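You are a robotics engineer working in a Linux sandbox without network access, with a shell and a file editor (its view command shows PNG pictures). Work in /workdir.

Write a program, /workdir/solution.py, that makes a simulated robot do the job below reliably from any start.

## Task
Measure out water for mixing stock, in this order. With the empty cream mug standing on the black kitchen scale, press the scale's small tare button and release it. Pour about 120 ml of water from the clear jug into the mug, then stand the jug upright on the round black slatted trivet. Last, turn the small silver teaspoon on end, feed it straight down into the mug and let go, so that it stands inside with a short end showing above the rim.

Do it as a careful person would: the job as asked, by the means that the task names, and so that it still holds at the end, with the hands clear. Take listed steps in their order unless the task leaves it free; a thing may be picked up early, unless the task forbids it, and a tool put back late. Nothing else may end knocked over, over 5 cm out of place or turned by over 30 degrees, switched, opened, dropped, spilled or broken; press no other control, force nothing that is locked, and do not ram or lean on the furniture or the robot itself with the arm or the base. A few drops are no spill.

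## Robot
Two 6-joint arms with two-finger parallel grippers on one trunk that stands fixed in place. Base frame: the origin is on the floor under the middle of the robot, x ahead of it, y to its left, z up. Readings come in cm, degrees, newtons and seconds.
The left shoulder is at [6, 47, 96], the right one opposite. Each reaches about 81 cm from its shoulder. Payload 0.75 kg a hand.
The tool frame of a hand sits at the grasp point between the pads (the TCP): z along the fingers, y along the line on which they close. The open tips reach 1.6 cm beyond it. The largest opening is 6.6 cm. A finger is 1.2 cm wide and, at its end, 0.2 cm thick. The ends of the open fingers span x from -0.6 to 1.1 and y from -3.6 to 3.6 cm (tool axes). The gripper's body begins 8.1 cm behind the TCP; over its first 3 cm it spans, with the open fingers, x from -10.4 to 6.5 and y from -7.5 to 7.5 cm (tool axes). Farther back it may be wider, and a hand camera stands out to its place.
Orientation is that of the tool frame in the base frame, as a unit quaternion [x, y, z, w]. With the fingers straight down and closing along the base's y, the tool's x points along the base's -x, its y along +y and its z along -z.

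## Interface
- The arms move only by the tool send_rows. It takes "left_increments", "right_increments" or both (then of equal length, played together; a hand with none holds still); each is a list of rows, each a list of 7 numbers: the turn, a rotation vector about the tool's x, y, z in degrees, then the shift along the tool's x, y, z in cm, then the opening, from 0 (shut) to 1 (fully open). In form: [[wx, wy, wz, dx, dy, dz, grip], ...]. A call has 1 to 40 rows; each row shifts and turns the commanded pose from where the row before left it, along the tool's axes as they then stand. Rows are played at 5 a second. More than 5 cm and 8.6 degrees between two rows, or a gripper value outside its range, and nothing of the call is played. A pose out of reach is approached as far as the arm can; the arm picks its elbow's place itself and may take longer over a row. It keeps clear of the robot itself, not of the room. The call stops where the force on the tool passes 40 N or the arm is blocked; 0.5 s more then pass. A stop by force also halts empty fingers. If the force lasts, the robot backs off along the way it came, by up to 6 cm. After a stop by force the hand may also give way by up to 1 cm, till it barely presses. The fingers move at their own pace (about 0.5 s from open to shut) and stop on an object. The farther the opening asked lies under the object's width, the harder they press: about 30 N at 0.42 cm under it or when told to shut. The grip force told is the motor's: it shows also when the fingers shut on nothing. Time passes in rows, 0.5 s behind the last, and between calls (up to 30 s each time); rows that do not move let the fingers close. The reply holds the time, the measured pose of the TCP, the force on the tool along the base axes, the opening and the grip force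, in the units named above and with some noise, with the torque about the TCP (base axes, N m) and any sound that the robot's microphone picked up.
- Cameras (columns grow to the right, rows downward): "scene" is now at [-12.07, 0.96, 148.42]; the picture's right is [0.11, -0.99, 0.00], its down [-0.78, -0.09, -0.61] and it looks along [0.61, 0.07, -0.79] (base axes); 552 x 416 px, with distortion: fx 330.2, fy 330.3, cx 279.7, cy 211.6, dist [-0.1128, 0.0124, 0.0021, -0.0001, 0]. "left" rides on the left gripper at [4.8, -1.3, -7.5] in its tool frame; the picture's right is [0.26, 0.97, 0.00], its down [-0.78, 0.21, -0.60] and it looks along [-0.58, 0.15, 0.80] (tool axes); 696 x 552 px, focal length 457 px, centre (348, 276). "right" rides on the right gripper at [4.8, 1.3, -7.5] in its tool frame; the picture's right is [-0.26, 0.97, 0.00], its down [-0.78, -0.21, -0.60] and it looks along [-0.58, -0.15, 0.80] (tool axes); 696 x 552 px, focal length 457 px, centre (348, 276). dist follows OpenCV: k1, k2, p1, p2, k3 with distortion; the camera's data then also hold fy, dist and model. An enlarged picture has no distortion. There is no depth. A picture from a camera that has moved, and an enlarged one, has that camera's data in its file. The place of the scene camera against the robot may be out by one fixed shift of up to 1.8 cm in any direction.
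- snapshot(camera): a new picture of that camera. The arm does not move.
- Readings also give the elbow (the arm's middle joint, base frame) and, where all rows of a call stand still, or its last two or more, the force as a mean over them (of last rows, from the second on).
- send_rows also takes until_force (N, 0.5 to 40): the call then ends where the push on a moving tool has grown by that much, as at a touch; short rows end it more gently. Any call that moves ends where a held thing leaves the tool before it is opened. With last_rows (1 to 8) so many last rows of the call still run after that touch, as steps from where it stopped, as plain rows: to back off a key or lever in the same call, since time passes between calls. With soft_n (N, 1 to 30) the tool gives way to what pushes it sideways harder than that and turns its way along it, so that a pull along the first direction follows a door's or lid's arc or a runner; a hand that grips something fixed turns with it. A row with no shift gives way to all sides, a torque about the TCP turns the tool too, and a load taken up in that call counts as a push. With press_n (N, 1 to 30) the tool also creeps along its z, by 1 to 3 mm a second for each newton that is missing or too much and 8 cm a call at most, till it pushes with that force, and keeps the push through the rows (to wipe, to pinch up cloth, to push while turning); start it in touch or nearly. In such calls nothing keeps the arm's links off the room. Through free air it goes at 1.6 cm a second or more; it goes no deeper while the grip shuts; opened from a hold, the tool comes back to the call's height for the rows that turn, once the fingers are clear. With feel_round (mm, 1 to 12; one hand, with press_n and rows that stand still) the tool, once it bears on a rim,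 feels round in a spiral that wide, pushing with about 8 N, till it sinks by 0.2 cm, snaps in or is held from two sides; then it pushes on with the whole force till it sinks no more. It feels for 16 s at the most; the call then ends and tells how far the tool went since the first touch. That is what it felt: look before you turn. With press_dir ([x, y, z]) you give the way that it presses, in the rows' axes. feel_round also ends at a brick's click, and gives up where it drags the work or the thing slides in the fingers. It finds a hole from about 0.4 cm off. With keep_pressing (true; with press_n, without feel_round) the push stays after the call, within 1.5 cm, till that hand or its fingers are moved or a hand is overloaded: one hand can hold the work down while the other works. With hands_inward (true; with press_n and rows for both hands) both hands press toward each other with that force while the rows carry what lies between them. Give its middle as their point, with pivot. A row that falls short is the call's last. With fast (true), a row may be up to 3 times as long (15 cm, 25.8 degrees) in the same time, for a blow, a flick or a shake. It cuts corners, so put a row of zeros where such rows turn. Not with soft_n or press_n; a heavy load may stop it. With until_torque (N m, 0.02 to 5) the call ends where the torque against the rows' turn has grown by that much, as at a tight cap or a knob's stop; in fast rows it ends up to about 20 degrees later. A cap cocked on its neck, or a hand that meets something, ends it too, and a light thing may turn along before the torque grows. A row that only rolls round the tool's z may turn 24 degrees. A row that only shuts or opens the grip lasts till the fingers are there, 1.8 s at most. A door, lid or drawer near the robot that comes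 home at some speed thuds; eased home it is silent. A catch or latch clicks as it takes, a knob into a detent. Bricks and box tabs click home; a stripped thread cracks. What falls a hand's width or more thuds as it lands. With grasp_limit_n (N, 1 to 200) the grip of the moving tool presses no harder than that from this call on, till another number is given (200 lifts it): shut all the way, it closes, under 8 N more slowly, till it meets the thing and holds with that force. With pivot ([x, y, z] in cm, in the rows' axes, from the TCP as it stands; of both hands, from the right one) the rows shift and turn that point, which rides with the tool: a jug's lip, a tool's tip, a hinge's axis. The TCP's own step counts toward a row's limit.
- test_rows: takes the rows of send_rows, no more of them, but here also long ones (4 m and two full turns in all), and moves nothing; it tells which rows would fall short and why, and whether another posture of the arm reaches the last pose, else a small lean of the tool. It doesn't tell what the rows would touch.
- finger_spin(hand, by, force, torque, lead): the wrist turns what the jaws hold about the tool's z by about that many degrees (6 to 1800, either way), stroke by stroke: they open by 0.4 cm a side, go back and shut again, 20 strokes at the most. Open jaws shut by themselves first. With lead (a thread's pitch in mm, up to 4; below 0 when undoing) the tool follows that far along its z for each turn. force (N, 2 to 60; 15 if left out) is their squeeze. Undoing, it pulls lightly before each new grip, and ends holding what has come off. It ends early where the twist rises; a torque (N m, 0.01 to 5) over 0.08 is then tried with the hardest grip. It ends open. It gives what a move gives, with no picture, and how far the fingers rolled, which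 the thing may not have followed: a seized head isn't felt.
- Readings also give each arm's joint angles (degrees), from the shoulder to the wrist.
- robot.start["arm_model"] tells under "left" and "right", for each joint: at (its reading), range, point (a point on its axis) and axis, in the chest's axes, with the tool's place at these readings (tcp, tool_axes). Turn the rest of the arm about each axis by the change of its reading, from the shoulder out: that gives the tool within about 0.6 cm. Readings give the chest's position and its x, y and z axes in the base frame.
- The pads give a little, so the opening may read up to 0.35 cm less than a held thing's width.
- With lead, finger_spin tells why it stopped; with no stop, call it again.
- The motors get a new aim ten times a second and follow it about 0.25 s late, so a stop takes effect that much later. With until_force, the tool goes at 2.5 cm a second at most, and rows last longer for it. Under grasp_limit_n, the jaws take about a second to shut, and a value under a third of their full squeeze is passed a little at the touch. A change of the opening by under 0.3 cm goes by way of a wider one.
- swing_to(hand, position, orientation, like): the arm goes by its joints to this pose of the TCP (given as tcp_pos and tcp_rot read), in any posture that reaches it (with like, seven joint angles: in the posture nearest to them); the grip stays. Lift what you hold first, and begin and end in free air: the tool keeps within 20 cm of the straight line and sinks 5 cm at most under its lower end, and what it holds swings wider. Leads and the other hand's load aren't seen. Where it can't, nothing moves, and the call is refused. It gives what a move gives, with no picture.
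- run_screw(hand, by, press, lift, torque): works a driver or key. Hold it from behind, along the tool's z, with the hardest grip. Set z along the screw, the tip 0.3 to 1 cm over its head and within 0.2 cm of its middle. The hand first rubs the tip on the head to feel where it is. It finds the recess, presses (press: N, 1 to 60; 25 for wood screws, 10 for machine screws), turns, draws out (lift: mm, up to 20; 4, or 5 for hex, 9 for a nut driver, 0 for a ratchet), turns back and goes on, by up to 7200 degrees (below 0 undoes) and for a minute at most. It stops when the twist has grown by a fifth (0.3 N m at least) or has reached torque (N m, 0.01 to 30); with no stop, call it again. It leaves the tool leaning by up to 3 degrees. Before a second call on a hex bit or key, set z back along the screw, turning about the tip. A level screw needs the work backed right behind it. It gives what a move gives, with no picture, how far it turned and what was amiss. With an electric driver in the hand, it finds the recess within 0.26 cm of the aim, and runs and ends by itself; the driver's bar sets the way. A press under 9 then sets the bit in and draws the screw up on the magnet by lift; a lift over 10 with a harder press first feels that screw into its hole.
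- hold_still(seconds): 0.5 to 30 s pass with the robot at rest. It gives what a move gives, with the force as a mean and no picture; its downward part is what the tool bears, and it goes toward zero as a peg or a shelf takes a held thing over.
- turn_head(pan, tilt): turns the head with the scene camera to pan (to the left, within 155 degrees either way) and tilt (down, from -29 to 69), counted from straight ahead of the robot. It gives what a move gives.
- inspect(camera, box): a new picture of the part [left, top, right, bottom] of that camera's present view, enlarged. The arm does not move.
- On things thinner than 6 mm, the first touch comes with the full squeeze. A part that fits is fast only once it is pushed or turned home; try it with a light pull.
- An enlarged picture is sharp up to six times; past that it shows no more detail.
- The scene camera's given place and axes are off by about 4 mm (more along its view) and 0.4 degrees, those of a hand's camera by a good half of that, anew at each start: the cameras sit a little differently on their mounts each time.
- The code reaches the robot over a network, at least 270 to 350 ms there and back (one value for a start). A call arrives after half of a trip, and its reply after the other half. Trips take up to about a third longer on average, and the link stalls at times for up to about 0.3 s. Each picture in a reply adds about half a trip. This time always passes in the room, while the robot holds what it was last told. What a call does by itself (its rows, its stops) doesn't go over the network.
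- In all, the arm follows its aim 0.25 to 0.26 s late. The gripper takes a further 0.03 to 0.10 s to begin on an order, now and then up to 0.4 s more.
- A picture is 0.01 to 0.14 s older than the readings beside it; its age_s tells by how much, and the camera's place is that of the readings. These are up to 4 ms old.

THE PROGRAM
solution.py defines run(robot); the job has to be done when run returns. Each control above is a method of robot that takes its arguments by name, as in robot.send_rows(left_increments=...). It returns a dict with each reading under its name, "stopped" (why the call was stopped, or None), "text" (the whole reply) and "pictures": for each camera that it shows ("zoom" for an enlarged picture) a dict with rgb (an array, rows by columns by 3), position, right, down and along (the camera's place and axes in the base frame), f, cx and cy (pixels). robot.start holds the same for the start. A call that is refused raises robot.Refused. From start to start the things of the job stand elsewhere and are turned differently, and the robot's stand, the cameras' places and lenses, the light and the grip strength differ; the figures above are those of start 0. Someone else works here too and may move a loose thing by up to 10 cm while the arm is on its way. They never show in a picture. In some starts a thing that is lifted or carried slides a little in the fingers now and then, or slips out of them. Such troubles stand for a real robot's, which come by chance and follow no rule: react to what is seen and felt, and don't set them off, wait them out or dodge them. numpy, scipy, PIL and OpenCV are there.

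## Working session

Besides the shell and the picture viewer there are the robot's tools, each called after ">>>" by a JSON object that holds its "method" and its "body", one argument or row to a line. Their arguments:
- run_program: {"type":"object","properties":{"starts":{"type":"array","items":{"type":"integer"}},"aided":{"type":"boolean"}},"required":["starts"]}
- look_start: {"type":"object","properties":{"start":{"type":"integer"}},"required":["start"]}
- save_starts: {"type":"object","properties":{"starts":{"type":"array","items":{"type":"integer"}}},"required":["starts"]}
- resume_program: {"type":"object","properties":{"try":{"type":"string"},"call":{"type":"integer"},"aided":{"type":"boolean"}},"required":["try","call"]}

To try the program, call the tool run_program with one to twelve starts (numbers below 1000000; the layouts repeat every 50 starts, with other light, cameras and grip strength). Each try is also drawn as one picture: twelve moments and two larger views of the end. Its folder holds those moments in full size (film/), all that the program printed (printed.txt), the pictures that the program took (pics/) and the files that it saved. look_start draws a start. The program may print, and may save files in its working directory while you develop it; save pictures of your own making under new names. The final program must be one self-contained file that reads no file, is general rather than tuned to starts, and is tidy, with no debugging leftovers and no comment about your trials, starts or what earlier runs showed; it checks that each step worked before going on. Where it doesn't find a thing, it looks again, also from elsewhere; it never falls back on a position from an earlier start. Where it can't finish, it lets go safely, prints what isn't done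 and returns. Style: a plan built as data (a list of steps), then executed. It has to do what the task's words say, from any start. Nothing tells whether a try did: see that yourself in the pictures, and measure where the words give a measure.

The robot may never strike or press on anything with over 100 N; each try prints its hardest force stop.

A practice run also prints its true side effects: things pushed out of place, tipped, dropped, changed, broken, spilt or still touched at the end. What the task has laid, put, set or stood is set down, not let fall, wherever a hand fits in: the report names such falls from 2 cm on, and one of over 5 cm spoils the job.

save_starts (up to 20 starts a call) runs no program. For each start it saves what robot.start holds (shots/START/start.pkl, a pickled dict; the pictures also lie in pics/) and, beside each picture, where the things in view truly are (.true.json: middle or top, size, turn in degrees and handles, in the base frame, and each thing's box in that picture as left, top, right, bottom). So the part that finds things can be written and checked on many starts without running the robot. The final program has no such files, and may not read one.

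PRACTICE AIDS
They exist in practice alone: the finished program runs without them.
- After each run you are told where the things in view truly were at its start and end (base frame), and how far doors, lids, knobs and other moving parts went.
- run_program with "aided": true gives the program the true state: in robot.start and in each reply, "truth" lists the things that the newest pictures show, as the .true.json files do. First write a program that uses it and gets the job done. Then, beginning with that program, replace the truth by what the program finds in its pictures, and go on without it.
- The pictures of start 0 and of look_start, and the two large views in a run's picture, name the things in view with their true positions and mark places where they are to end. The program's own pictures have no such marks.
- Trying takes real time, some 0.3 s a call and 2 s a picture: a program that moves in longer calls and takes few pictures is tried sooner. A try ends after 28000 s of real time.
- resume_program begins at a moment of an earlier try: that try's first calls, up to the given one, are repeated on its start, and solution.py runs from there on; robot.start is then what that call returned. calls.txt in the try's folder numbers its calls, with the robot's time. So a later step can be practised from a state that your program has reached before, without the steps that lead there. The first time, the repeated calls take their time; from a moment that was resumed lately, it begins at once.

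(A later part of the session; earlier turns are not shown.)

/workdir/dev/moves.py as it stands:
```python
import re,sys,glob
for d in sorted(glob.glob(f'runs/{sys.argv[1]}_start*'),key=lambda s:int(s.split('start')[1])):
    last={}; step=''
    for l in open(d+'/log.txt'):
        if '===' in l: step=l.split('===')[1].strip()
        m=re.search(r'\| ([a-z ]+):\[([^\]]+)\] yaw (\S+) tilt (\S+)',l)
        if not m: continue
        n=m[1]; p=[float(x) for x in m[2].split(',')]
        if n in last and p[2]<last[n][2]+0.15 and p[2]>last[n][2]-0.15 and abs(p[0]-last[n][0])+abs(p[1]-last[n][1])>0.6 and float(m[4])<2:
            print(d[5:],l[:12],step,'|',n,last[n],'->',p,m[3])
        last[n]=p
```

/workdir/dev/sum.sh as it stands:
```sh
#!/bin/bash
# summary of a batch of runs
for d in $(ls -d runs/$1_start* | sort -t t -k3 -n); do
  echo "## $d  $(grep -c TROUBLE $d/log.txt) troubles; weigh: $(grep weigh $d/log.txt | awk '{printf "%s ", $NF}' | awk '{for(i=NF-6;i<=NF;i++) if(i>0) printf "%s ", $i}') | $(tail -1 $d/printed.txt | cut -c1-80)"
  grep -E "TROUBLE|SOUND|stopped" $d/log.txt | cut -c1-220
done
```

>>> {"method": "run_program", "body": {
  "starts": [5,11,12,13,15,16,17,18,19,20,21,22],
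  "aided": true
}}

```text
start 5: the program ran to its end; ended at 259 s after 183 calls; force stops 0; side effects: none; picture: runs/013_start5/film.png
truly, at the start (base frame, cm): kitchen scale tare button middle [35.4, 4.4, 86.9], slid to -0.0 (shut 0.0, open 0.2); water jug middle [38.4, -13.2, 92.2], turned -122.0 degrees; mug middle [45.8, 8.1, 91.5], turned -90.0 degrees; trivet middle [68.4, -20.1, 85.9], turned -88.0 degrees; teaspoon middle [44.8, 26.2, 85.7], turned 146.0 degrees; kitchen scale middle [44.0, 9.9, 85.9], turned -90.0 degrees
truly, at the end (base frame, cm): kitchen scale tare button middle [35.4, 4.4, 86.9], slid to -0.0 (shut 0.0, open 0.2); water jug middle [69.3, -21.2, 94.0], turned -99.0 degrees; mug middle [45.8, 8.1, 91.5], turned -90.0 degrees; trivet middle [68.4, -20.1, 85.9], turned -88.0 degrees; teaspoon middle [43.4, 9.7, 94.0], turned 17.0 degrees; heat knob middle [58.0, 40.8, 88.2], turned to -0.0 degrees (shut 0.0, open -250.0)
truly, parts that move: kitchen scale tare button slides from 0 (shut) to 2 (open) mm: -0 at the start, -0 to 2 on the way, -0 at the end; heat knob turns from 0 (shut) to -250 (open) degrees: -0 at the start, -0 to -0 on the way, -0 at the end; packet drawer slides from 0 (shut) to 330 (open) mm: 0 at the start, 0 to 0 on the way, 0 at the end; kettle switch turns from 0 (shut) to 14 (open) degrees: 0 at the start, 0 to 0 on the way, 0 at the end
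Done, with 120 g of water in the mug.

start 11: the program ran to its end; ended at 280 s after 197 calls; force stops 0; side effects: none; picture: runs/013_start11/film.png
truly, at the start (base frame, cm): kitchen scale tare button middle [30.4, -4.3, 86.9], slid to -0.0 (shut 0.0, open 0.2); water jug middle [35.5, -20.1, 92.2], turned 37.0 degrees; mug middle [40.8, -0.6, 91.5], turned -90.0 degrees; trivet middle [59.7, -23.0, 85.9], turned 115.0 degrees; teaspoon middle [31.2, 24.8, 85.7], turned 96.0 degrees; kitchen scale middle [39.0, 1.2, 85.9], turned -90.0 degrees; heat knob middle [53.0, 30.8, 88.2], turned to -0.0 degrees (shut 0.0, open -250.0)
truly, at the end (base frame, cm): kitchen scale tare button middle [30.4, -4.3, 86.9], slid to -0.0 (shut 0.0, open 0.2); water jug middle [60.6, -24.4, 94.0], turned -95.0 degrees; mug middle [40.8, -0.6, 91.5], turned -90.0 degrees; trivet middle [59.7, -23.0, 85.9], turned 115.0 degrees; teaspoon middle [41.8, -0.6, 93.8], turned 128.0 degrees; heat knob middle [53.0, 30.8, 88.2], turned to -0.0 degrees (shut 0.0, open -250.0)
truly, parts that move: kitchen scale tare button slides from 0 (shut) to 2 (open) mm: -0 at the start, -0 to 2 on the way, -0 at the end; heat knob turns from 0 (shut) to -250 (open) degrees: -0 at the start, -0 to -0 on the way, -0 at the end; packet drawer slides from 0 (shut) to 330 (open) mm: 0 at the start, 0 to 0 on the way, 0 at the end
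Done, with 121 g of water in the mug.

start 12: the program ran to its end; ended at 267 s after 189 calls; force stops 0; side effects: none; picture: runs/013_start12/film.png
truly, at the start (base frame, cm): kitchen scale tare button middle [30.4, -6.3, 86.9], slid to -0.0 (shut 0.0, open 0.2); water jug middle [32.4, -26.4, 92.2], turned 103.0 degrees; mug middle [40.8, -2.6, 91.5], turned -90.0 degrees; trivet middle [54.3, -20.6, 85.9], turned -4.0 degrees; teaspoon middle [41.1, 25.8, 85.7], turned 136.0 degrees; kitchen scale middle [39.0, -0.8, 85.9], turned -90.0 degrees; heat knob middle [53.0, 40.8, 88.2], turned to -0.0 degrees (shut 0.0, open -250.0)
truly, at the end (base frame, cm): kitchen scale tare button middle [30.4, -6.3, 86.9], slid to -0.0 (shut 0.0, open 0.2); water jug middle [54.9, -21.9, 94.0], turned -95.0 degrees; mug middle [40.8, -2.6, 91.5], turned -90.0 degrees; trivet middle [54.3, -20.6, 85.9], turned -4.0 degrees; teaspoon middle [41.4, -2.8, 93.8], turned 112.0 degrees; heat knob middle [53.0, 40.8, 88.2], turned to -0.0 degrees (shut 0.0, open -250.0)
truly, parts that move: kitchen scale tare button slides from 0 (shut) to 2 (open) mm: -0 at the start, -0 to 2 on the way, -0 at the end; heat knob turns from 0 (shut) to -250 (open) degrees: -0 at the start, -0 to -0 on the way, -0 at the end; packet drawer slides from 0 (shut) to 330 (open) mm: 0 at the start, 0 to 0 on the way, 0 at the end
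Done, with 120 g of water in the mug.

start 13: the program ran to its end; ended at 279 s after 195 calls; force stops 0; side effects: none; picture: runs/013_start13/film.png
truly, at the start (base frame, cm): kitchen scale tare button middle [31.8, -3.5, 86.9], slid to -0.0 (shut 0.0, open 0.2); water jug middle [37.7, -27.5, 92.2], turned 91.0 degrees; mug middle [42.2, 0.2, 91.5], turned -90.0 degrees; trivet middle [58.4, -25.0, 85.9], turned -170.0 degrees; teaspoon middle [36.6, 27.6, 85.7], turned 31.0 degrees; kitchen scale middle [40.4, 2.0, 85.9], turned -90.0 degrees
truly, at the end (base frame, cm): kitchen scale tare button middle [31.8, -3.5, 86.9], slid to -0.0 (shut 0.0, open 0.2); water jug middle [59.6, -26.5, 94.0], turned -96.0 degrees; mug middle [42.2, 0.2, 91.5], turned -90.0 degrees; trivet middle [58.4, -25.0, 85.9], turned -170.0 degrees; teaspoon middle [43.0, -0.3, 94.0], turned 112.0 degrees; heat knob middle [58.0, 40.8, 88.2], turned to -0.0 degrees (shut 0.0, open -250.0)
truly, parts that move: kitchen scale tare button slides from 0 (shut) to 2 (open) mm: -0 at the start, -0 to 2 on the way, -0 at the end; heat knob turns from 0 (shut) to -250 (open) degrees: -0 at the start, -0 to -0 on the way, -0 at the end; packet drawer slides from 0 (shut) to 330 (open) mm: 0 at the start, 0 to 0 on the way, 0 at the end
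Done, with 119 g of water in the mug.

start 15: the program ran to its end; ended at 331 s after 224 calls; force stops 0; side effects: none; picture: runs/013_start15/film.png
truly, at the start (base frame, cm): kitchen scale tare button middle [30.4, 7.2, 86.9], slid to -0.0 (shut 0.0, open 0.2); water jug middle [31.4, -12.5, 92.2], turned 119.0 degrees; mug middle [40.8, 10.9, 91.5], turned -90.0 degrees; trivet middle [56.5, -18.3, 85.9], turned -60.0 degrees; teaspoon middle [32.6, 41.4, 85.7], turned -69.0 degrees; kitchen scale middle [39.0, 12.7, 85.9], turned -90.0 degrees; sponge middle [64.0, -55.0, 92.6]
truly, at the end (base frame, cm): kitchen scale tare button middle [30.4, 7.2, 86.9], slid to -0.0 (shut 0.0, open 0.2); water jug middle [58.1, -19.7, 94.0], turned -95.0 degrees; mug middle [40.8, 10.9, 91.5], turned -90.0 degrees; trivet middle [56.6, -18.4, 85.9], turned -60.0 degrees; teaspoon middle [41.4, 10.6, 93.9], turned 120.0 degrees; heat knob middle [53.0, 45.8, 88.2], turned to -0.0 degrees (shut 0.0, open -250.0)
truly, parts that move: kitchen scale tare button slides from 0 (shut) to 2 (open) mm: -0 at the start, -0 to 2 on the way, -0 at the end; heat knob turns from 0 (shut) to -250 (open) degrees: -0 at the start, -0 to -0 on the way, -0 at the end; packet drawer slides from 0 (shut) to 330 (open) mm: 0 at the start, 0 to 0 on the way, 0 at the end; kettle switch turns from 0 (shut) to 14 (open) degrees: 0 at the start, 0 to 0 on the way, 0 at the end; utensil drawer slides from 0 (shut) to 330 (open) mm: 0 at the start, 0 to 0 on the way, 0 at the end
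Could not pick up the teaspoon: the fingers missed the teaspoon.
Could not pick up the teaspoon: the hand's camera does not show the thing where it was.
Done, with 115 g of water in the mug.

start 16: the program ran to its end; ended at 262 s after 188 calls; force stops 0; side effects: none; picture: runs/013_start16/film.png
truly, at the start (base frame, cm): kitchen scale tare button middle [30.4, -4.7, 86.9], slid to -0.0 (shut 0.0, open 0.2); water jug middle [34.0, -28.8, 92.2], turned 113.0 degrees; mug middle [40.8, -1.0, 91.5], turned -90.0 degrees; trivet middle [56.5, -20.5, 85.9], turned 108.0 degrees; teaspoon middle [34.6, 28.8, 85.7], turned -43.0 degrees; kitchen scale middle [39.0, 0.8, 85.9], turned -90.0 degrees; heat knob middle [53.0, 30.8, 88.2], turned to -0.0 degrees (shut 0.0, open -250.0)
truly, at the end (base frame, cm): kitchen scale tare button middle [30.4, -4.7, 86.9], slid to -0.0 (shut 0.0, open 0.2); water jug middle [57.6, -22.0, 94.0], turned -95.0 degrees; mug middle [40.8, -1.0, 91.5], turned -90.0 degrees; trivet middle [56.5, -20.5, 85.9], turned 107.0 degrees; teaspoon middle [38.7, 0.0, 94.0], turned 30.0 degrees; heat knob middle [53.0, 30.8, 88.2], turned to -0.0 degrees (shut 0.0, open -250.0)
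truly, parts that move: kitchen scale tare button slides from 0 (shut) to 2 (open) mm: -0 at the start, -0 to 2 on the way, -0 at the end; heat knob turns from 0 (shut) to -250 (open) degrees: -0 at the start, -0 to -0 on the way, -0 at the end; packet drawer slides from 0 (shut) to 330 (open) mm: 0 at the start, 0 to 0 on the way, 0 at the end; utensil drawer slides from 0 (shut) to 330 (open) mm: 0 at the start, 0 to 0 on the way, 0 at the end
Done, with 120 g of water in the mug.

start 17: the program ran to its end; ended at 252 s after 185 calls; force stops 0; side effects: none; picture: runs/013_start17/film.png
truly, at the start (base frame, cm): kitchen scale tare button middle [30.4, 2.8, 86.9], slid to -0.0 (shut 0.0, open 0.2); water jug middle [33.8, -12.1, 92.2], turned 172.0 degrees; mug middle [40.8, 6.5, 91.5], turned -90.0 degrees; trivet middle [57.0, -16.9, 85.9], turned -77.0 degrees; teaspoon middle [37.3, 39.0, 85.7], turned 96.0 degrees; kitchen scale middle [39.0, 8.3, 85.9], turned -90.0 degrees; heat knob middle [53.0, 40.8, 88.2], turned to -0.0 degrees (shut 0.0, open -250.0); sponge middle [64.0, -60.0, 92.6]
truly, at the end (base frame, cm): kitchen scale tare button middle [30.4, 2.8, 86.9], slid to -0.0 (shut 0.0, open 0.2); water jug middle [57.5, -18.0, 94.0], turned -95.0 degrees; mug middle [40.8, 6.5, 91.5], turned -90.0 degrees; trivet middle [57.0, -16.9, 85.9], turned -77.0 degrees; teaspoon middle [40.9, 6.1, 93.9], turned 109.0 degrees; heat knob middle [53.0, 40.8, 88.2], turned to -0.0 degrees (shut 0.0, open -250.0)
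truly, parts that move: kitchen scale tare button slides from 0 (shut) to 2 (open) mm: -0 at the start, -0 to 2 on the way, -0 at the end; heat knob turns from 0 (shut) to -250 (open) degrees: -0 at the start, -0 to -0 on the way, -0 at the end; packet drawer slides from 0 (shut) to 330 (open) mm: 0 at the start, 0 to 0 on the way, 0 at the end; utensil drawer slides from 0 (shut) to 330 (open) mm: 0 at the start, 0 to 0 on the way, 0 at the end
Done, with 118 g of water in the mug.

start 18: the program ran to its end; ended at 284 s after 193 calls; force stops 0; side effects: none; picture: runs/013_start18/film.png
truly, at the start (base frame, cm): kitchen scale tare button middle [26.6, -3.5, 86.9], slid to -0.0 (shut 0.0, open 0.2); water jug middle [33.7, -18.8, 92.2], turned -17.0 degrees; mug middle [37.0, 0.2, 91.5], turned -90.0 degrees; trivet middle [54.8, -20.4, 85.9], turned -2.0 degrees; teaspoon middle [44.2, 17.6, 85.7], turned -136.0 degrees; kitchen scale middle [35.2, 2.0, 85.9], turned -90.0 degrees
truly, at the end (base frame, cm): kitchen scale tare button middle [26.6, -3.5, 86.9], slid to -0.0 (shut 0.0, open 0.2); water jug middle [55.8, -21.9, 94.0], turned -95.0 degrees; mug middle [37.0, 0.2, 91.5], turned -90.0 degrees; trivet middle [54.8, -20.4, 85.9], turned -2.0 degrees; teaspoon middle [37.6, 0.1, 93.8], turned 113.0 degrees; heat knob middle [53.0, 40.8, 88.2], turned to -0.0 degrees (shut 0.0, open -250.0)
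truly, parts that move: kitchen scale tare button slides from 0 (shut) to 2 (open) mm: -0 at the start, -0 to 2 on the way, -0 at the end; heat knob turns from 0 (shut) to -250 (open) degrees: -0 at the start, -0 to -0 on the way, -0 at the end; packet drawer slides from 0 (shut) to 330 (open) mm: 0 at the start, 0 to 0 on the way, 0 at the end
Done, with 117 g of water in the mug.

start 19: the program ran to its end; ended at 327 s after 209 calls; force stops 0; side effects: none; picture: runs/013_start19/film.png
truly, at the start (base frame, cm): kitchen scale tare button middle [23.6, 1.5, 86.9], slid to -0.0 (shut 0.0, open 0.2); water jug middle [32.4, -19.3, 92.2], turned 87.0 degrees; mug middle [34.0, 5.2, 91.5], turned -90.0 degrees; trivet middle [56.2, -17.2, 85.9], turned 94.0 degrees; teaspoon middle [34.5, 30.2, 85.7], turned 134.0 degrees; mug top [34.0, 7.0, 87.5], turned -90.0 degrees; kitchen scale middle [32.2, 7.0, 85.9], turned -90.0 degrees
truly, at the end (base frame, cm): kitchen scale tare button middle [23.6, 1.5, 86.9], slid to -0.0 (shut 0.0, open 0.2); water jug middle [57.4, -18.6, 94.0], turned -95.0 degrees; mug middle [34.0, 5.2, 91.5], turned -90.0 degrees; trivet middle [56.2, -17.2, 85.9], turned 94.0 degrees; teaspoon middle [32.8, 9.2, 94.2], turned -60.0 degrees; heat knob middle [53.0, 45.8, 88.2], turned to -0.0 degrees (shut 0.0, open -250.0)
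truly, parts that move: kitchen scale tare button slides from 0 (shut) to 2 (open) mm: -0 at the start, -0 to 2 on the way, -0 at the end; heat knob turns from 0 (shut) to -250 (open) degrees: -0 at the start, -0 to -0 on the way, -0 at the end; packet drawer slides from 0 (shut) to 330 (open) mm: 0 at the start, 0 to 0 on the way, 0 at the end
Could not pick up the teaspoon: the left arm was stopped: stopped in row 6 (left hand): the held thing left the tool; the commanded pose is now the measured one.
Done, with 115 g of water in the mug.

start 20: the program ran to its end; ended at 219 s after 174 calls; force stops 1, the hardest at 40 N; side effects: none; picture: runs/013_start20/film.png
truly, at the start (base frame, cm): water jug middle [38.1, -14.1, 92.2], turned -74.0 degrees; mug middle [40.8, 13.7, 91.5], turned -90.0 degrees; trivet middle [59.3, -13.0, 85.9], turned 178.0 degrees; teaspoon middle [28.5, 43.6, 85.7], turned 45.0 degrees; kitchen scale middle [39.0, 15.5, 85.9], turned -90.0 degrees; sponge middle [64.0, -55.0, 92.6]
truly, at the end (base frame, cm): kitchen scale tare button middle [30.4, 10.0, 86.9], slid to -0.0 (shut 0.0, open 0.2); water jug middle [60.6, -14.6, 94.0], turned -95.0 degrees; mug middle [40.8, 13.7, 91.5], turned -90.0 degrees; trivet middle [59.3, -13.0, 85.9], turned 178.0 degrees; teaspoon middle [40.0, 13.4, 93.9], turned 74.0 degrees; heat knob middle [53.0, 45.8, 88.2], turned to -0.0 degrees (shut 0.0, open -250.0); kitchen scale middle [39.0, 15.5, 85.9], turned -90.0 degrees
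truly, parts that move: heat knob turns from 0 (shut) to -250 (open) degrees: -0 at the start, -0 to -0 on the way, -0 at the end; kitchen scale tare button slides from 0 (shut) to 2 (open) mm: -0 at the start, -0 to 2 on the way, -0 at the end; packet drawer slides from 0 (shut) to 330 (open) mm: 0 at the start, 0 to 0 on the way, 0 at the end; utensil drawer slides from 0 (shut) to 330 (open) mm: 0 at the start, 0 to 0 on the way, 0 at the end
Done, with 120 g of water in the mug.

start 21: the program ran to its end; ended at 255 s after 178 calls; force stops 0; side effects: none; picture: runs/013_start21/film.png
truly, at the start (base frame, cm): kitchen scale tare button middle [35.4, -1.8, 86.9], slid to -0.0 (shut 0.0, open 0.2); water jug middle [43.2, -24.4, 92.2], turned -119.0 degrees; mug middle [45.8, 1.9, 91.5], turned -90.0 degrees; trivet middle [65.7, -25.3, 85.9], turned -107.0 degrees; teaspoon middle [42.7, 20.6, 85.7], turned 127.0 degrees; kitchen scale middle [44.0, 3.7, 85.9], turned -90.0 degrees
truly, at the end (base frame, cm): kitchen scale tare button middle [35.4, -1.8, 86.9], slid to -0.0 (shut 0.0, open 0.2); water jug middle [66.4, -26.8, 94.0], turned -101.0 degrees; mug middle [45.8, 1.9, 91.5], turned -90.0 degrees; trivet middle [65.7, -25.3, 85.9], turned -107.0 degrees; teaspoon middle [45.5, 1.4, 94.0], turned 100.0 degrees; heat knob middle [58.0, 35.8, 88.2], turned to -0.0 degrees (shut 0.0, open -250.0)
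truly, parts that move: kitchen scale tare button slides from 0 (shut) to 2 (open) mm: -0 at the start, -0 to 2 on the way, -0 at the end; heat knob turns from 0 (shut) to -250 (open) degrees: -0 at the start, -0 to -0 on the way, -0 at the end; packet drawer slides from 0 (shut) to 330 (open) mm: 0 at the start, 0 to 0 on the way, 0 at the end
Done, with 116 g of water in the mug.

start 22: the program ran to its end; ended at 304 s after 203 calls; force stops 0; side effects: none; picture: runs/013_start22/film.png
truly, at the start (base frame, cm): kitchen scale tare button middle [26.4, -3.5, 86.9], slid to -0.0 (shut 0.0, open 0.2); water jug middle [33.9, -19.1, 92.2], turned -148.0 degrees; mug middle [36.8, 0.2, 91.5], turned -90.0 degrees; trivet middle [56.4, -20.2, 85.9], turned -102.0 degrees; teaspoon middle [42.0, 29.8, 85.7], turned 163.0 degrees; kitchen scale middle [35.0, 2.0, 85.9], turned -90.0 degrees
truly, at the end (base frame, cm): kitchen scale tare button middle [26.4, -3.5, 86.9], slid to -0.0 (shut 0.0, open 0.2); water jug middle [57.1, -21.3, 94.0], turned -95.0 degrees; mug middle [36.8, 0.2, 91.5], turned -90.0 degrees; trivet middle [56.4, -20.2, 85.9], turned -102.0 degrees; teaspoon middle [35.8, -0.1, 94.0], turned 72.0 degrees; heat knob middle [53.0, 40.8, 88.2], turned to -0.0 degrees (shut 0.0, open -250.0)
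truly, parts that move: kitchen scale tare button slides from 0 (shut) to 2 (open) mm: -0 at the start, -0 to 2 on the way, -0 at the end; heat knob turns from 0 (shut) to -250 (open) degrees: -0 at the start, -0 to -0 on the way, -0 at the end; packet drawer slides from 0 (shut) to 330 (open) mm: 0 at the start, 0 to 0 on the way, 0 at the end
Done, with 124 g of water in the mug.
```

```bash
cd /workdir; dev/sum.sh 013; python3 dev/moves.py 013 | grep -v "turn the jug"; grep -B6 -A3 "passed its limit" runs/013_start20/log.txt | cut -c1-260; sed -n '/=== pick up/,/=== stand the teasp/p' runs/013_start15/log.txt | cut -c1-220 | grep -v -E "panel|mug m"
```

```text
## runs/013_start5  0 troubles; weigh: 120 121 120 120 120 167 144  | Done, with 120 g of water in the mug.
## runs/013_start11  0 troubles; weigh: 121 121 121 122 121 304 145  | Done, with 121 g of water in the mug.
## runs/013_start12  0 troubles; weigh: 120 120 120 120 120 371 144  | Done, with 120 g of water in the mug.
## runs/013_start13  0 troubles; weigh: 119 120 119 119 119 334 143  | Done, with 119 g of water in the mug.
## runs/013_start15  2 troubles; weigh: 116 115 115 115 115 292 139  | Done, with 115 g of water in the mug.
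[164 230.5] TROUBLE the fingers missed the teaspoon
[175 249.3] TROUBLE the hand's camera does not show the thing where it was
## runs/013_start16  0 troubles; weigh: 120 120 121 121 121 277 144  | Done, with 120 g of water in the mug.
## runs/013_start17  0 troubles; weigh: 118 118 118 117 118 322 142  | Done, with 118 g of water in the mug.
## runs/013_start18  0 troubles; weigh: 118 118 118 118 118 369 142  | Done, with 117 g of water in the mug.
## runs/013_start19  1 troubles; weigh: 115 115 116 115 115 206 139  | Done, with 115 g of water in the mug.
[161 243.4]   left rows 8 pos [36.86, 26.7, 87.84] F [5.5, -3.1, 4.5] w 0.0 q [32.9, 12.7, 0.0, 109.9, 1.0, 59.5, 160.3] stopped in row 6 (left hand): the held thing left the tool; the commanded pose is now the measured 
[161 243.4] TROUBLE the left arm was stopped: stopped in row 6 (left hand): the held thing left the tool; the commanded pose is now the measured one
## runs/013_start20  0 troubles; weigh: 117 120 120 120 120 261 144  | Done, with 120 g of water in the mug.
[142 176.7]   left rows 3 pos [24.76, 40.11, 86.7] F [-1.7, 2.7, 9.0] w 2.16 q [19.2, -16.8, 0.0, 148.1, 1.4, 47.5, 64.3] stopped in row 1 (left hand): the force on the tool passed its limit at 40 N (the readings are fro
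## runs/013_start21  0 troubles; weigh: 116 116 116 116 116 159 140  | Done, with 116 g of water in the mug.
## runs/013_start22  0 troubles; weigh: 125 124 124 124 124 502 148  | Done, with 124 g of water in the mug.
[136 165.1] fit#36 spoon m=0.69 at [28.1 43.3 84.4] yaw 46 lean 1 moved [ 0.   0.6 -0.5] [-1.   0.4  0.6] ctr [28.1 43.3 85.1] | teaspoon:[28.5, 43.6, 85.7] yaw 45.0 tilt 0 z [85.0, 86.4]
[137 167.9]   left rows 6 pos [24.42, 39.57, 89.1] F [-0.9, -1.0, 7.9] w 4.46 q [21.4, -20.4, 0.0, 145.2, 0.7, 54.9, 66.4]  
[138 167.9] fit#37 spoon m=0.67 at [28.3 43.7 84.4] yaw 46 lean 1 moved [ 0.2  0.4 -0. ] [-0.4 -0.2  0.5] ctr [28.3 43.7 85.1] | teaspoon:[28.5, 43.6, 85.7] yaw 45.0 tilt 0 z [85.0, 86.4]
[139 169.9]   left rows 2 pos [24.88, 39.95, 87.32] F [-0.7, -1.7, 7.1] w 2.77 q [19.5, -17.8, 0.0, 147.3, 1.3, 49.0, 64.6]  
[140 170.8]   left rows 1 pos [24.72, 40.12, 87.09] F [1.3, -2.6, 6.0] w 2.77 q [19.2, -17.7, 0.0, 147.9, 1.3, 48.5, 64.2]  
[141 175.6]   left rows 20 pos [24.72, 40.12, 86.68] F [-1.8, 1.8, 16.1] w 2.7 q [19.1, -16.8, 0.0, 148.1, 1.5, 47.6, 64.1]  
[142 176.7]   left rows 3 pos [24.76, 40.11, 86.7] F [-1.7, 2.7, 9.0] w 2.16 q [19.2, -16.8, 0.0, 148.1, 1.4, 47.5, 64.3] stopped in row 1 (left hand): the force on the tool passed its limit at 40 N (the readings are from after the stop); the commanded pose is
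[143 179.1]   left rows 8 pos [24.53, 40.15, 90.98] F [3.4, -1.5, -10.1] w 0.83 q [19.1, -23.0, 0.0, 142.9, 1.3, 60.1, 64.4]  
[143 179.1] === stand the teaspoon in the mug
[144 184.7]   left rows 24 pos [40.12, 15.9, 113.27] F [0.3, -1.4, 5.8] w 0.83 q [19.0, 2.1, 0.0, 112.5, 100.4, 68.4, 61.5]  
[149 203.2] === pick up the teaspoon
[155 208.8] fit#41 spoon m=0.63 at [33.3 41.  85. ] yaw -69 lean 0 moved [0.4 0.7 0. ] [ 0.   0.  -1.2] ctr [33.3 41.  85.7] | teaspoon:[32.6, 41.4, 85.7] yaw -69.0 tilt 0 z [85.0, 86.4]
[156 215.4]   left rows 15 pos [31.63, 45.83, 95.08] F [-0.4, 0.5, 6.2] w 4.49 q [2.5, -15.5, 0.0, 127.9, 0.1, 67.1, -66.0]  
[157 216.4]   left rows 1 pos [31.52, 45.77, 94.5] F [1.1, 1.3, 6.0] w 4.49 q [2.9, -14.9, 0.0, 128.6, -0.3, 66.3, -65.9]  
[158 216.4] fit#42 spoon m=0.63 at [32.4 41.9 84.5] yaw -72 lean 1 moved [-0.7  1.  -0.4] [-0.4  0.6 -2.9] ctr [32.4 41.9 85.2] | teaspoon:[32.6, 41.4, 85.7] yaw -69.0 tilt 0 z [85.0, 86.4]
[159 219.4]   left rows 6 pos [30.8, 46.64, 89.18] F [-0.4, -1.8, 6.8] w 4.49 q [1.1, -10.1, 0.0, 135.7, -0.4, 55.0, -70.7]  
[160 219.4] fit#43 spoon m=0.70 at [32.2 41.5 84.6] yaw -72 lean 1 moved [-0.1 -0.4  0. ] [-0.2 -0.1 -0.9] ctr [32.3 41.5 85.3] | teaspoon:[32.6, 41.4, 85.7] yaw -69.0 tilt 0 z [85.0, 86.4]
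[161 221.5]   left rows 2 pos [30.69, 46.51, 87.47] F [0.6, 2.2, 6.5] w 2.79 q [1.4, -7.9, 0.0, 137.4, -0.4, 51.1, -70.4]  
[162 226.4]   left rows 20 pos [30.67, 46.48, 86.68] F [-5.2, 0.0, 7.5] w 2.77 q [1.5, -6.7, 0.0, 138.1, -0.5, 49.2, -70.4]  
[163 228.0]   left rows 3 pos [30.7, 46.48, 86.66] F [1.4, 1.8, 9.3] w 0.81 q [1.5, -6.6, 0.0, 138.1, -0.6, 49.2, -70.4]  
[164 230.5]   left rows 8 pos [30.27, 46.48, 90.67] F [2.0, -1.1, -10.4] w 0.0 q [1.6, -11.7, 0.0, 133.8, -0.5, 60.4, -70.4]  
[164 230.5] TROUBLE the fingers missed the teaspoon
[165 232.1]   left rows 3 pos [30.31, 46.51, 90.83] F [-0.3, -1.2, -7.5] w 3.5 q [1.3, -11.7, 0.0, 133.5, -0.2, 60.8, -70.9]  
[166 234.6]   left rows 8 pos [30.73, 46.5, 102.07] F [2.6, -1.1, -8.0] w 3.5 q [1.3, -18.8, 0.0, 117.0, -0.2, 84.4, -70.9]  
[167 238.3]   left rows 14 pos [28.03, 45.02, 117.12] F [1.7, 0.8, -7.3] w 3.5 q [5.4, -22.1, 0.0, 90.4, -0.3, 111.7, 5.1]  
[167 238.3] === pick up the teaspoon
[170 238.3] fit#46 spoon m=0.60 at [32.3 41.  85. ] yaw -68 lean 0 moved [-1.1  0.   0. ] [0.  0.  0.3] ctr [32.3 41.  85.7] | teaspoon:[31.5, 41.6, 85.7] yaw -67.0 tilt 18 z [84.6, 86.9]
[171 245.1]   left rows 16 pos [30.7, 45.7, 95.63] F [-0.6, -0.4, 5.9] w 4.51 q [2.9, -18.5, 0.0, 129.5, 0.2, 67.3, -65.3]  
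[172 246.4]   left rows 2 pos [30.37, 45.73, 94.49] F [0.5, 1.2, 6.2] w 4.51 q [3.1, -17.2, 0.0, 130.7, -0.2, 66.3, -65.5]  
[173 246.4] fit#47 spoon m=0.61 at [31.2 42.  84.7] yaw -71 lean 1 moved [-0.8  1.1 -0.3] [ 0.8 -0.  -3.1] ctr [31.2 42.  85.4] | teaspoon:[31.5, 41.6, 85.7] yaw -67.0 tilt 18 z [84.6, 86.9]
[174 249.3]   left rows 6 pos [29.6, 46.78, 89.34] F [1.3, -2.2, 7.2] w 4.51 q [0.7, -13.4, 0.0, 138.5, -0.3, 54.4, -70.5]  
[175 249.3] fit#48 spoon m=0.48 at [31.1 41.6 84.7] yaw -72 lean 1 moved [-0.1 -0.4 -0. ] [ 0.2 -0.2 -0.6] ctr [31.1 41.6 85.4] | teaspoon:[31.5, 41.6, 85.7] yaw -67.0 tilt 18 z [84.6, 86.9]
[175 249.3] TROUBLE the hand's camera does not show the thing where it was
[176 252.8]   left rows 8 pos [29.24, 46.83, 99.77] F [3.2, -1.9, -7.6] w 4.51 q [0.6, -21.9, 0.0, 124.0, -0.3, 79.1, -70.7]  
[177 256.8]   left rows 15 pos [27.66, 45.16, 117.43] F [-2.3, 1.7, -8.8] w 4.51 q [4.9, -23.1, 0.0, 90.6, 0.0, 111.6, 4.9]  
[177 256.8] === pick up the teaspoon
[180 256.8] fit#51 spoon m=0.58 at [32.3 41.1 85. ] yaw -68 lean 0 moved [0. 0. 0.] [0.  0.  0.2] ctr [32.3 41.1 85.7] | teaspoon:[31.5, 41.6, 85.7] yaw -67.0 tilt 18 z [84.6, 86.9]
[181 263.6]   left rows 16 pos [30.65, 45.66, 95.22] F [-0.1, 0.2, 5.6] w 4.51 q [3.3, -17.8, 0.0, 129.8, -0.2, 67.1, -64.8]  
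[182 264.6]   left rows 1 pos [30.41, 45.8, 94.54] F [-0.3, -1.5, 7.1] w 4.51 q [3.0, -17.1, 0.0, 130.5, -0.2, 66.5, -65.6]  
[183 264.6] fit#52 spoon m=0.60 at [31.2 42.  84.7] yaw -71 lean 1 moved [-0.8  1.  -0.3] [ 0.9  0.3 -3.3] ctr [31.2 42.  85.4] | teaspoon:[31.5, 41.6, 85.7] yaw -67.0 tilt 18 z [84.6, 86.9]
[184 267.4]   left rows 6 pos [29.6, 46.71, 89.42] F [0.5, -1.9, 6.9] w 4.51 q [0.9, -13.4, 0.0, 138.3, -0.3, 54.7, -70.6]  
[185 267.4] fit#53 spoon m=0.51 at [31.1 41.7 84.7] yaw -72 lean 1 moved [-0.1 -0.3  0. ] [ 0.2 -0.3 -0.6] ctr [31.1 41.7 85.4] | teaspoon:[31.5, 41.6, 85.7] yaw -67.0 tilt 18 z [84.6, 86.9]
[186 269.5]   left rows 2 pos [29.44, 46.76, 87.51] F [1.1, 1.7, 6.1] w 2.79 q [0.8, -11.2, 0.0, 140.8, -0.3, 49.5, -70.6]  
[187 270.6]   left rows 1 pos [29.46, 46.48, 87.39] F [2.4, 1.0, 5.6] w 2.79 q [1.8, -11.0, 0.0, 140.8, -0.9, 49.3, -69.7]  
[188 275.4]   left rows 20 pos [29.57, 46.47, 86.66] F [-1.7, 1.1, 8.5] w 2.82 q [1.9, -10.0, 0.0, 141.6, -0.9, 46.9, -69.8]  
[189 277.1]   left rows 3 pos [29.41, 46.42, 86.66] F [-7.1, 2.0, 4.4] w 0.79 q [1.9, -9.9, 0.0, 141.6, -0.8, 47.4, -69.7]  
[190 279.5]   left rows 8 pos [29.09, 46.41, 90.72] F [1.7, 1.9, -10.6] w 0.79 q [2.1, -15.1, 0.0, 136.9, -0.8, 59.2, -69.7]  
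[190 279.5] === stand the teaspoon in the mug
```

View /workdir/runs/013_start19/film.png

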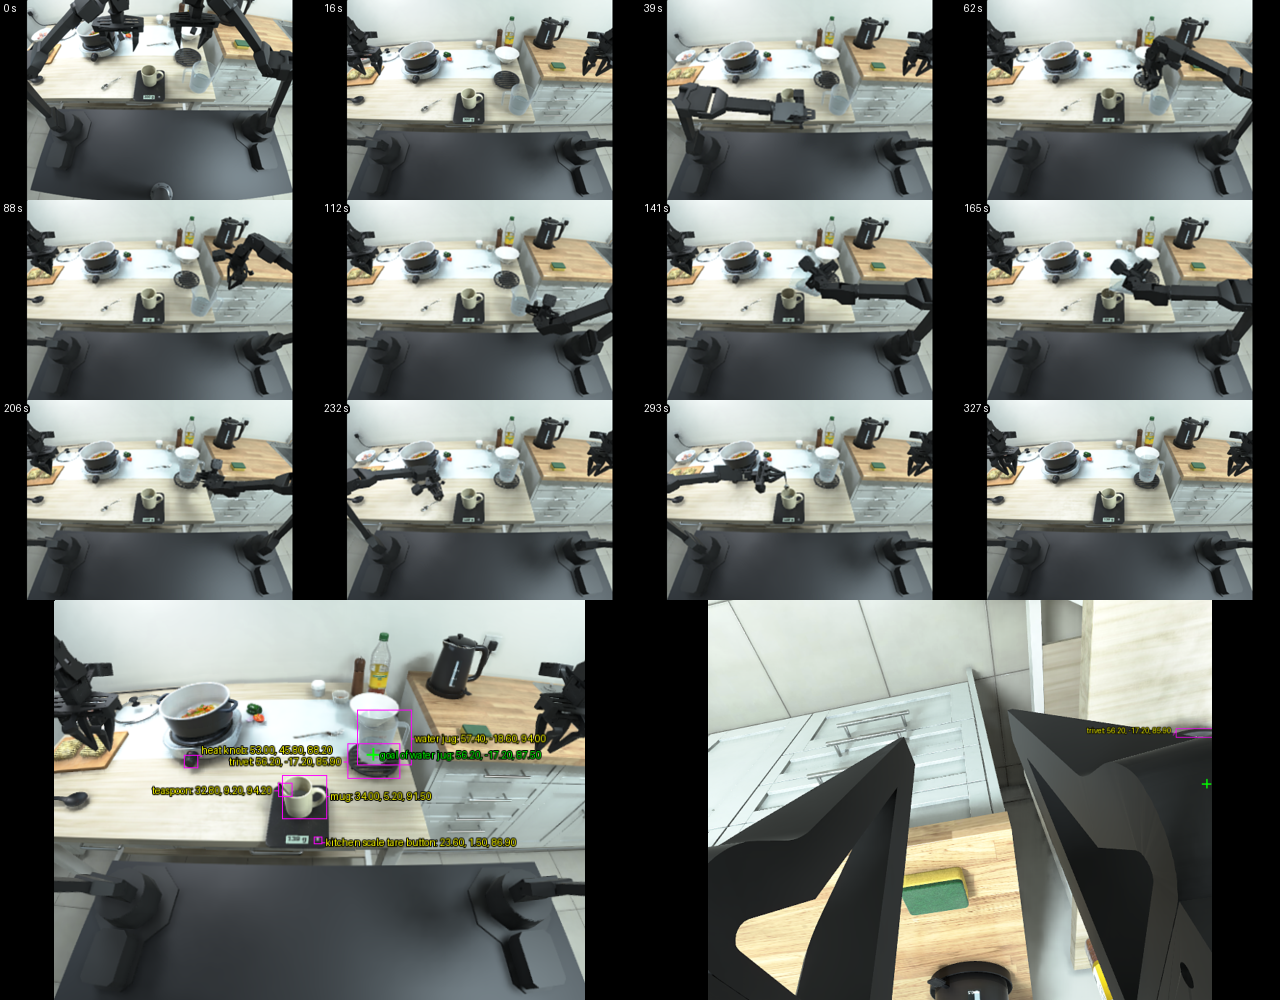

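```bash
cd /workdir; ls; wc -l src/*; cat build.sh; cat src/00_head.py src/10_geom.py src/20_view.py
```

```text
build.sh
dev
pics
runs
shots
solution.py
src
start0
   18 src/00_head.py
   72 src/10_geom.py
  153 src/20_view.py
  133 src/30_shapes.py
  188 src/40_arm.py
   43 src/50_cell.py
  146 src/60_find.py
  406 src/70_job.py
   47 src/80_plan.py
 1206 total
#!/bin/bash
cd /workdir
python3 - "$@" <<'P'
import glob,sys
parts=[open(f).read().strip('\n') for f in sorted(glob.glob('src/*.py'))]
s='\n\n\n'.join(parts)+'\n'
for extra in sys.argv[1:]: s+=open(extra).read()
open('solution.py','w').write(s); compile(s,'solution.py','exec'); print(len(s.split('\n')),'lines')
P
"""Tares the scale, pours 120 ml into the mug, stands the jug on the trivet and the teaspoon in the mug.

Things are found by fitting their outlines to edges in the pictures. Frames are 4 x 4 matrices in the base
frame; lengths are in cm and angles in degrees.
"""
import re
from collections import Counter, namedtuple
from functools import cached_property
from itertools import product

import cv2
import numpy as np
from scipy.spatial.transform import Rotation


class Trouble(Exception):
    """A step did not work out."""

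# ---------------------------------------------------------------- frames


def shift(x=0.0, y=0.0, z=0.0):
    frame = np.eye(4)
    frame[:3, 3] = x, y, z
    return frame


def turn(vector):
    """The frame turned by a rotation vector given in degrees."""
    frame = np.eye(4)
    frame[:3, :3] = cv2.Rodrigues(np.radians(np.asarray(vector, float)))[0]
    return frame


def turn_x(angle):
    return turn([angle, 0, 0])


def turn_y(angle):
    return turn([0, angle, 0])


def turn_z(angle):
    return turn([0, 0, angle])


def place(frame):
    return frame[:3, 3]


def carry(frame, points):
    return np.asarray(points, float) @ frame[:3, :3].T + place(frame)


def inverse(frame):
    return np.linalg.inv(frame)


def turn_between(first, second):
    """The rotation vector, in the first frame's axes, that leads to the second."""
    return Rotation.from_matrix(first[:3, :3].T @ second[:3, :3]).as_rotvec(degrees=True)


def distance(first, second):
    return float(np.linalg.norm(place(first) - place(second)))


def heading(frame):
    return float(np.degrees(np.arctan2(frame[1, 0], frame[0, 0])))


def lean(frame):
    return float(np.degrees(np.arccos(np.clip(frame[2, 2], -1, 1))))


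def wrap(angle):
    return (angle + 180.0) % 360.0 - 180.0


def unit(vectors):
    return vectors / (np.linalg.norm(vectors, axis=-1, keepdims=True) + 1e-9)


def between(first, second, step, swing):
    """Frames on the straight way to the second, at most step cm and swing degrees apart."""
    vector = turn_between(first, second)
    count = int(np.ceil(max(distance(first, second) / step, np.linalg.norm(vector) / swing, 1)))
    way = place(second) - place(first)
    return [shift(*(way * k / count)) @ first @ turn(vector * k / count) for k in range(1, count + 1)]

# ---------------------------------------------------------------- pictures

COLOUR_PLANES = np.float32([[0.33, -0.75, 0.9], [0.33, -0.75, -0.9], [0.33, 1.5, 0.0]])


class View:
    """A picture with its camera; hulls are the robot's parts that may hide things in it."""

    def __init__(self, picture, hulls=()):
        self.rgb = np.asarray(picture["rgb"])
        self.size = np.array(self.rgb.shape[1::-1])
        self.eye = np.asarray(picture["position"], float)
        self.axes = np.array([picture["right"], picture["down"], picture["along"]], float)
        self.focal = np.array([picture["f"], picture.get("fy", picture["f"])])
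        self.centre = np.array([picture["cx"], picture["cy"]]) - 0.5
        self.dist = picture.get("dist")
        self.hulls = hulls
        self.fields = {}

    def project(self, points):
        local = (np.asarray(points, float) - self.eye) @ self.axes.T
        flat = local[..., :2] / np.maximum(local[..., 2:], 0.5)
        if self.dist is not None:
            square = np.minimum((flat**2).sum(-1, keepdims=True), 2.5)
            flat = flat * (1 + self.dist[0] * square + self.dist[1] * square**2)
        return flat * self.focal + self.centre

    def on_level(self, pixels, height):
        """Where the rays through these pixels of an undistorted picture meet a level plane."""
        flat = (np.asarray(pixels, float) - self.centre) / self.focal
        rays = flat @ self.axes[:2] + self.axes[2]
        return self.eye + rays * (height - self.eye[2]) / rays[..., 2:]

    def pixels_per_cm(self, point):
        return self.focal[0] / max((np.asarray(point) - self.eye) @ self.axes[2], 1.0)

    @staticmethod
    def sample(image, pixels):
        grid = np.clip(pixels, -1e4, 1e4).astype(np.float32)
        return cv2.remap(image, grid[..., 0], grid[..., 1], cv2.INTER_LINEAR)

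    def flattened(self, frame, length, width, cell):
        """The frame's xy plane as seen from above: rows run along its x and columns along its y."""
        rows, columns = np.meshgrid(np.arange(cell - length, length, 2 * cell) / 2,
                                    np.arange(cell - width, width, 2 * cell) / 2, indexing="ij")
        points = carry(frame, np.dstack([rows, columns, 0 * rows]))
        return self.sample(self.rgb, self.project(points)).astype(np.float32), points

    @cached_property
    def open_part(self):
        """1 where the picture is neither its border nor covered by the robot."""
        mask = np.zeros(self.rgb.shape[:2], np.uint8)
        mask[3:-3, 3:-3] = 1
        for hull in self.hulls:
            ahead = hull[(hull - self.eye) @ self.axes[2] > 1.0]
            if len(ahead) > 3:
                corners = cv2.convexHull(np.clip(self.project(ahead), -1e4, 1e4).astype(np.int32))
                cv2.fillConvexPoly(mask, corners, 0)
        return cv2.erode(mask, np.ones((9, 9), np.uint8)).astype(np.float32)

    @cached_property
    def edges(self):
        """Thin edges as doubled-angle vectors; faint and strong edges come out nearly equally long."""
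        planes = cv2.GaussianBlur(self.rgb.astype(np.float32), (0, 0), 1.0) @ COLOUR_PLANES
        across = cv2.Sobel(planes, cv2.CV_32F, 1, 0, scale=0.125)
        down = cv2.Sobel(planes, cv2.CV_32F, 0, 1, scale=0.125)
        doubled = np.dstack([(across**2 - down**2).sum(2), 2 * (across * down).sum(2)])
        power = np.hypot(doubled[..., 0], doubled[..., 1])
        angle = np.arctan2(doubled[..., 1], doubled[..., 0]) / 2
        grid = np.dstack(np.meshgrid(np.arange(self.size[0]), np.arange(self.size[1])))
        normal = np.dstack([np.cos(angle), np.sin(angle)])
        crest = (power >= self.sample(power, grid + normal)) & (power > self.sample(power, grid - normal))
        floor = 4 * np.median(power) + 0.5
        return (doubled * (crest * self.open_part / (power + floor))[..., None]).astype(np.float32)

    def agreement(self, pixels, normals, blur):
        """About 1 where an edge with that normal lies within blur pixels, 0 or less where none does."""
        if blur not in self.fields:
            self.fields[blur] = cv2.GaussianBlur(self.edges, (0, 0), blur) * np.float32(2.5 * blur)
        field = self.sample(self.fields[blur], pixels)
        cosine, sine = normals[..., 0], normals[..., 1]
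        along = field[..., 0] * (cosine**2 - sine**2) + field[..., 1] * 2 * cosine * sine
        askew = field[..., 1] * (cosine**2 - sine**2) - field[..., 0] * 2 * cosine * sine
        return np.clip(along - 0.7 * np.abs(askew), -0.15, 1.0)

    def trace(self, points, tangents):
        """Pixels and picture normals of points on curves."""
        pixels = self.project(points)
        along = unit(self.project(points + 0.05 * tangents) - pixels)
        return pixels, along[..., ::-1] * [1, -1]


def scan(view, outline, frames, blur, thin=1):
    """How well an outline, as it looks in the first frame, matches the picture in each of the frames."""
    points, tangents = (part[::thin] for part in outline(carry(inverse(frames[0]), view.eye)))
    scores = []
    for first in range(0, len(frames), 2000):
        turns, places = frames[first:first + 2000, :3, :3], frames[first:first + 2000, None, :3, 3]
        pixels, normals = view.trace(points @ turns.swapaxes(1, 2) + places, tangents @ turns.swapaxes(1, 2))
        seen = view.sample(view.open_part, pixels).sum(1)
        scores.append(view.agreement(pixels, normals, blur).sum(1) / np.maximum(seen, 0.4 * len(points)))
    return np.concatenate(scores)


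def displaced(frame, pivot, changes):
    """The frame after each change: a turn about the pivot in degrees, then a shift, in base axes."""
    changes = np.atleast_2d(changes)
    moves = np.tile(np.eye(4), (len(changes), 1, 1))
    moves[:, :3, :3] = Rotation.from_rotvec(changes[:, :3], degrees=True).as_matrix()
    moves[:, :3, 3] = pivot - moves[:, :3, :3] @ pivot + changes[:, 3:]
    return moves @ frame


def refine(view, outline, guess, pivot, spread, change, reach):
    """Pulls the outline onto the nearest edges, held to the guess by its spread; gives the change."""
    for window in np.geomspace(max(reach, 1.5), 1.5, 9):
        frame = displaced(guess, pivot, change)[0]
        points, tangents = outline(carry(inverse(frame), view.eye))
        points = carry(frame, points)
        pixels, normals = view.trace(points, tangents @ frame[:3, :3].T)
        steps = np.arange(-int(2.5 * window) - 1, int(2.5 * window) + 2)
        match = view.agreement(pixels[:, None] + steps[:, None] * normals[:, None], normals[:, None], 0.8)
        votes = np.maximum(match, 0)**2 * np.exp(-0.5 * (steps / window)**2)
        total = votes.sum(1) + 1e-6
        offsets = votes @ steps / total
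        scatter = votes @ steps**2 / total - offsets**2
        weights = total / (total + 0.5) / (scatter + 0.3 * window**2 + 0.3 * offsets**2) / 6
        nudges = displaced(np.eye(4), pivot + change[3:], np.diag(0.01 * spread))
        slopes = np.array([((view.project(carry(nudge, points)) - pixels) * normals).sum(1) * 100
                           for nudge in nudges])
        held = change / np.maximum(spread, 1e-9)
        change = change + spread * np.linalg.solve((slopes * weights) @ slopes.T + np.eye(6),
                                                   (slopes * weights) @ offsets - held)
    return change


def locate(view, outline, guess, spread, pivot=None):
    """The best fitting frame near the guess and its match; spread holds three angles and three lengths."""
    spread = np.asarray(spread, float)
    pivot = place(guess) if pivot is None else pivot
    random, seeds, fits = np.random.default_rng(0), np.zeros((1, 6)), []
    blur = float(np.clip(0.4 * view.pixels_per_cm(place(guess)), 4, 12))
    for width in (1.2, 0.45, 0.2):
        scaled = random.choice(seeds, 3000) + width * random.normal(size=(3000, 6)) * (spread > 0)
        scores = scan(view, outline, displaced(guess, pivot, scaled * spread), round(blur), thin=2)
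        seeds = scaled[np.argsort(0.003 * (scaled**2).sum(1) - scores)[:80]]
        for seed in seeds[:4]:
            change = refine(view, outline, guess, pivot, spread, seed * spread, 1.5 * blur)
            frames = displaced(guess, pivot, change)
            match = scan(view, outline, frames, 1.5)[0]
            fits.append((match - 0.003 * ((change / np.maximum(spread, 1e-9))**2).sum(), frames[0], match))
        blur /= 1.5
    return max(fits, key=lambda fit: fit[0])[1:]
```

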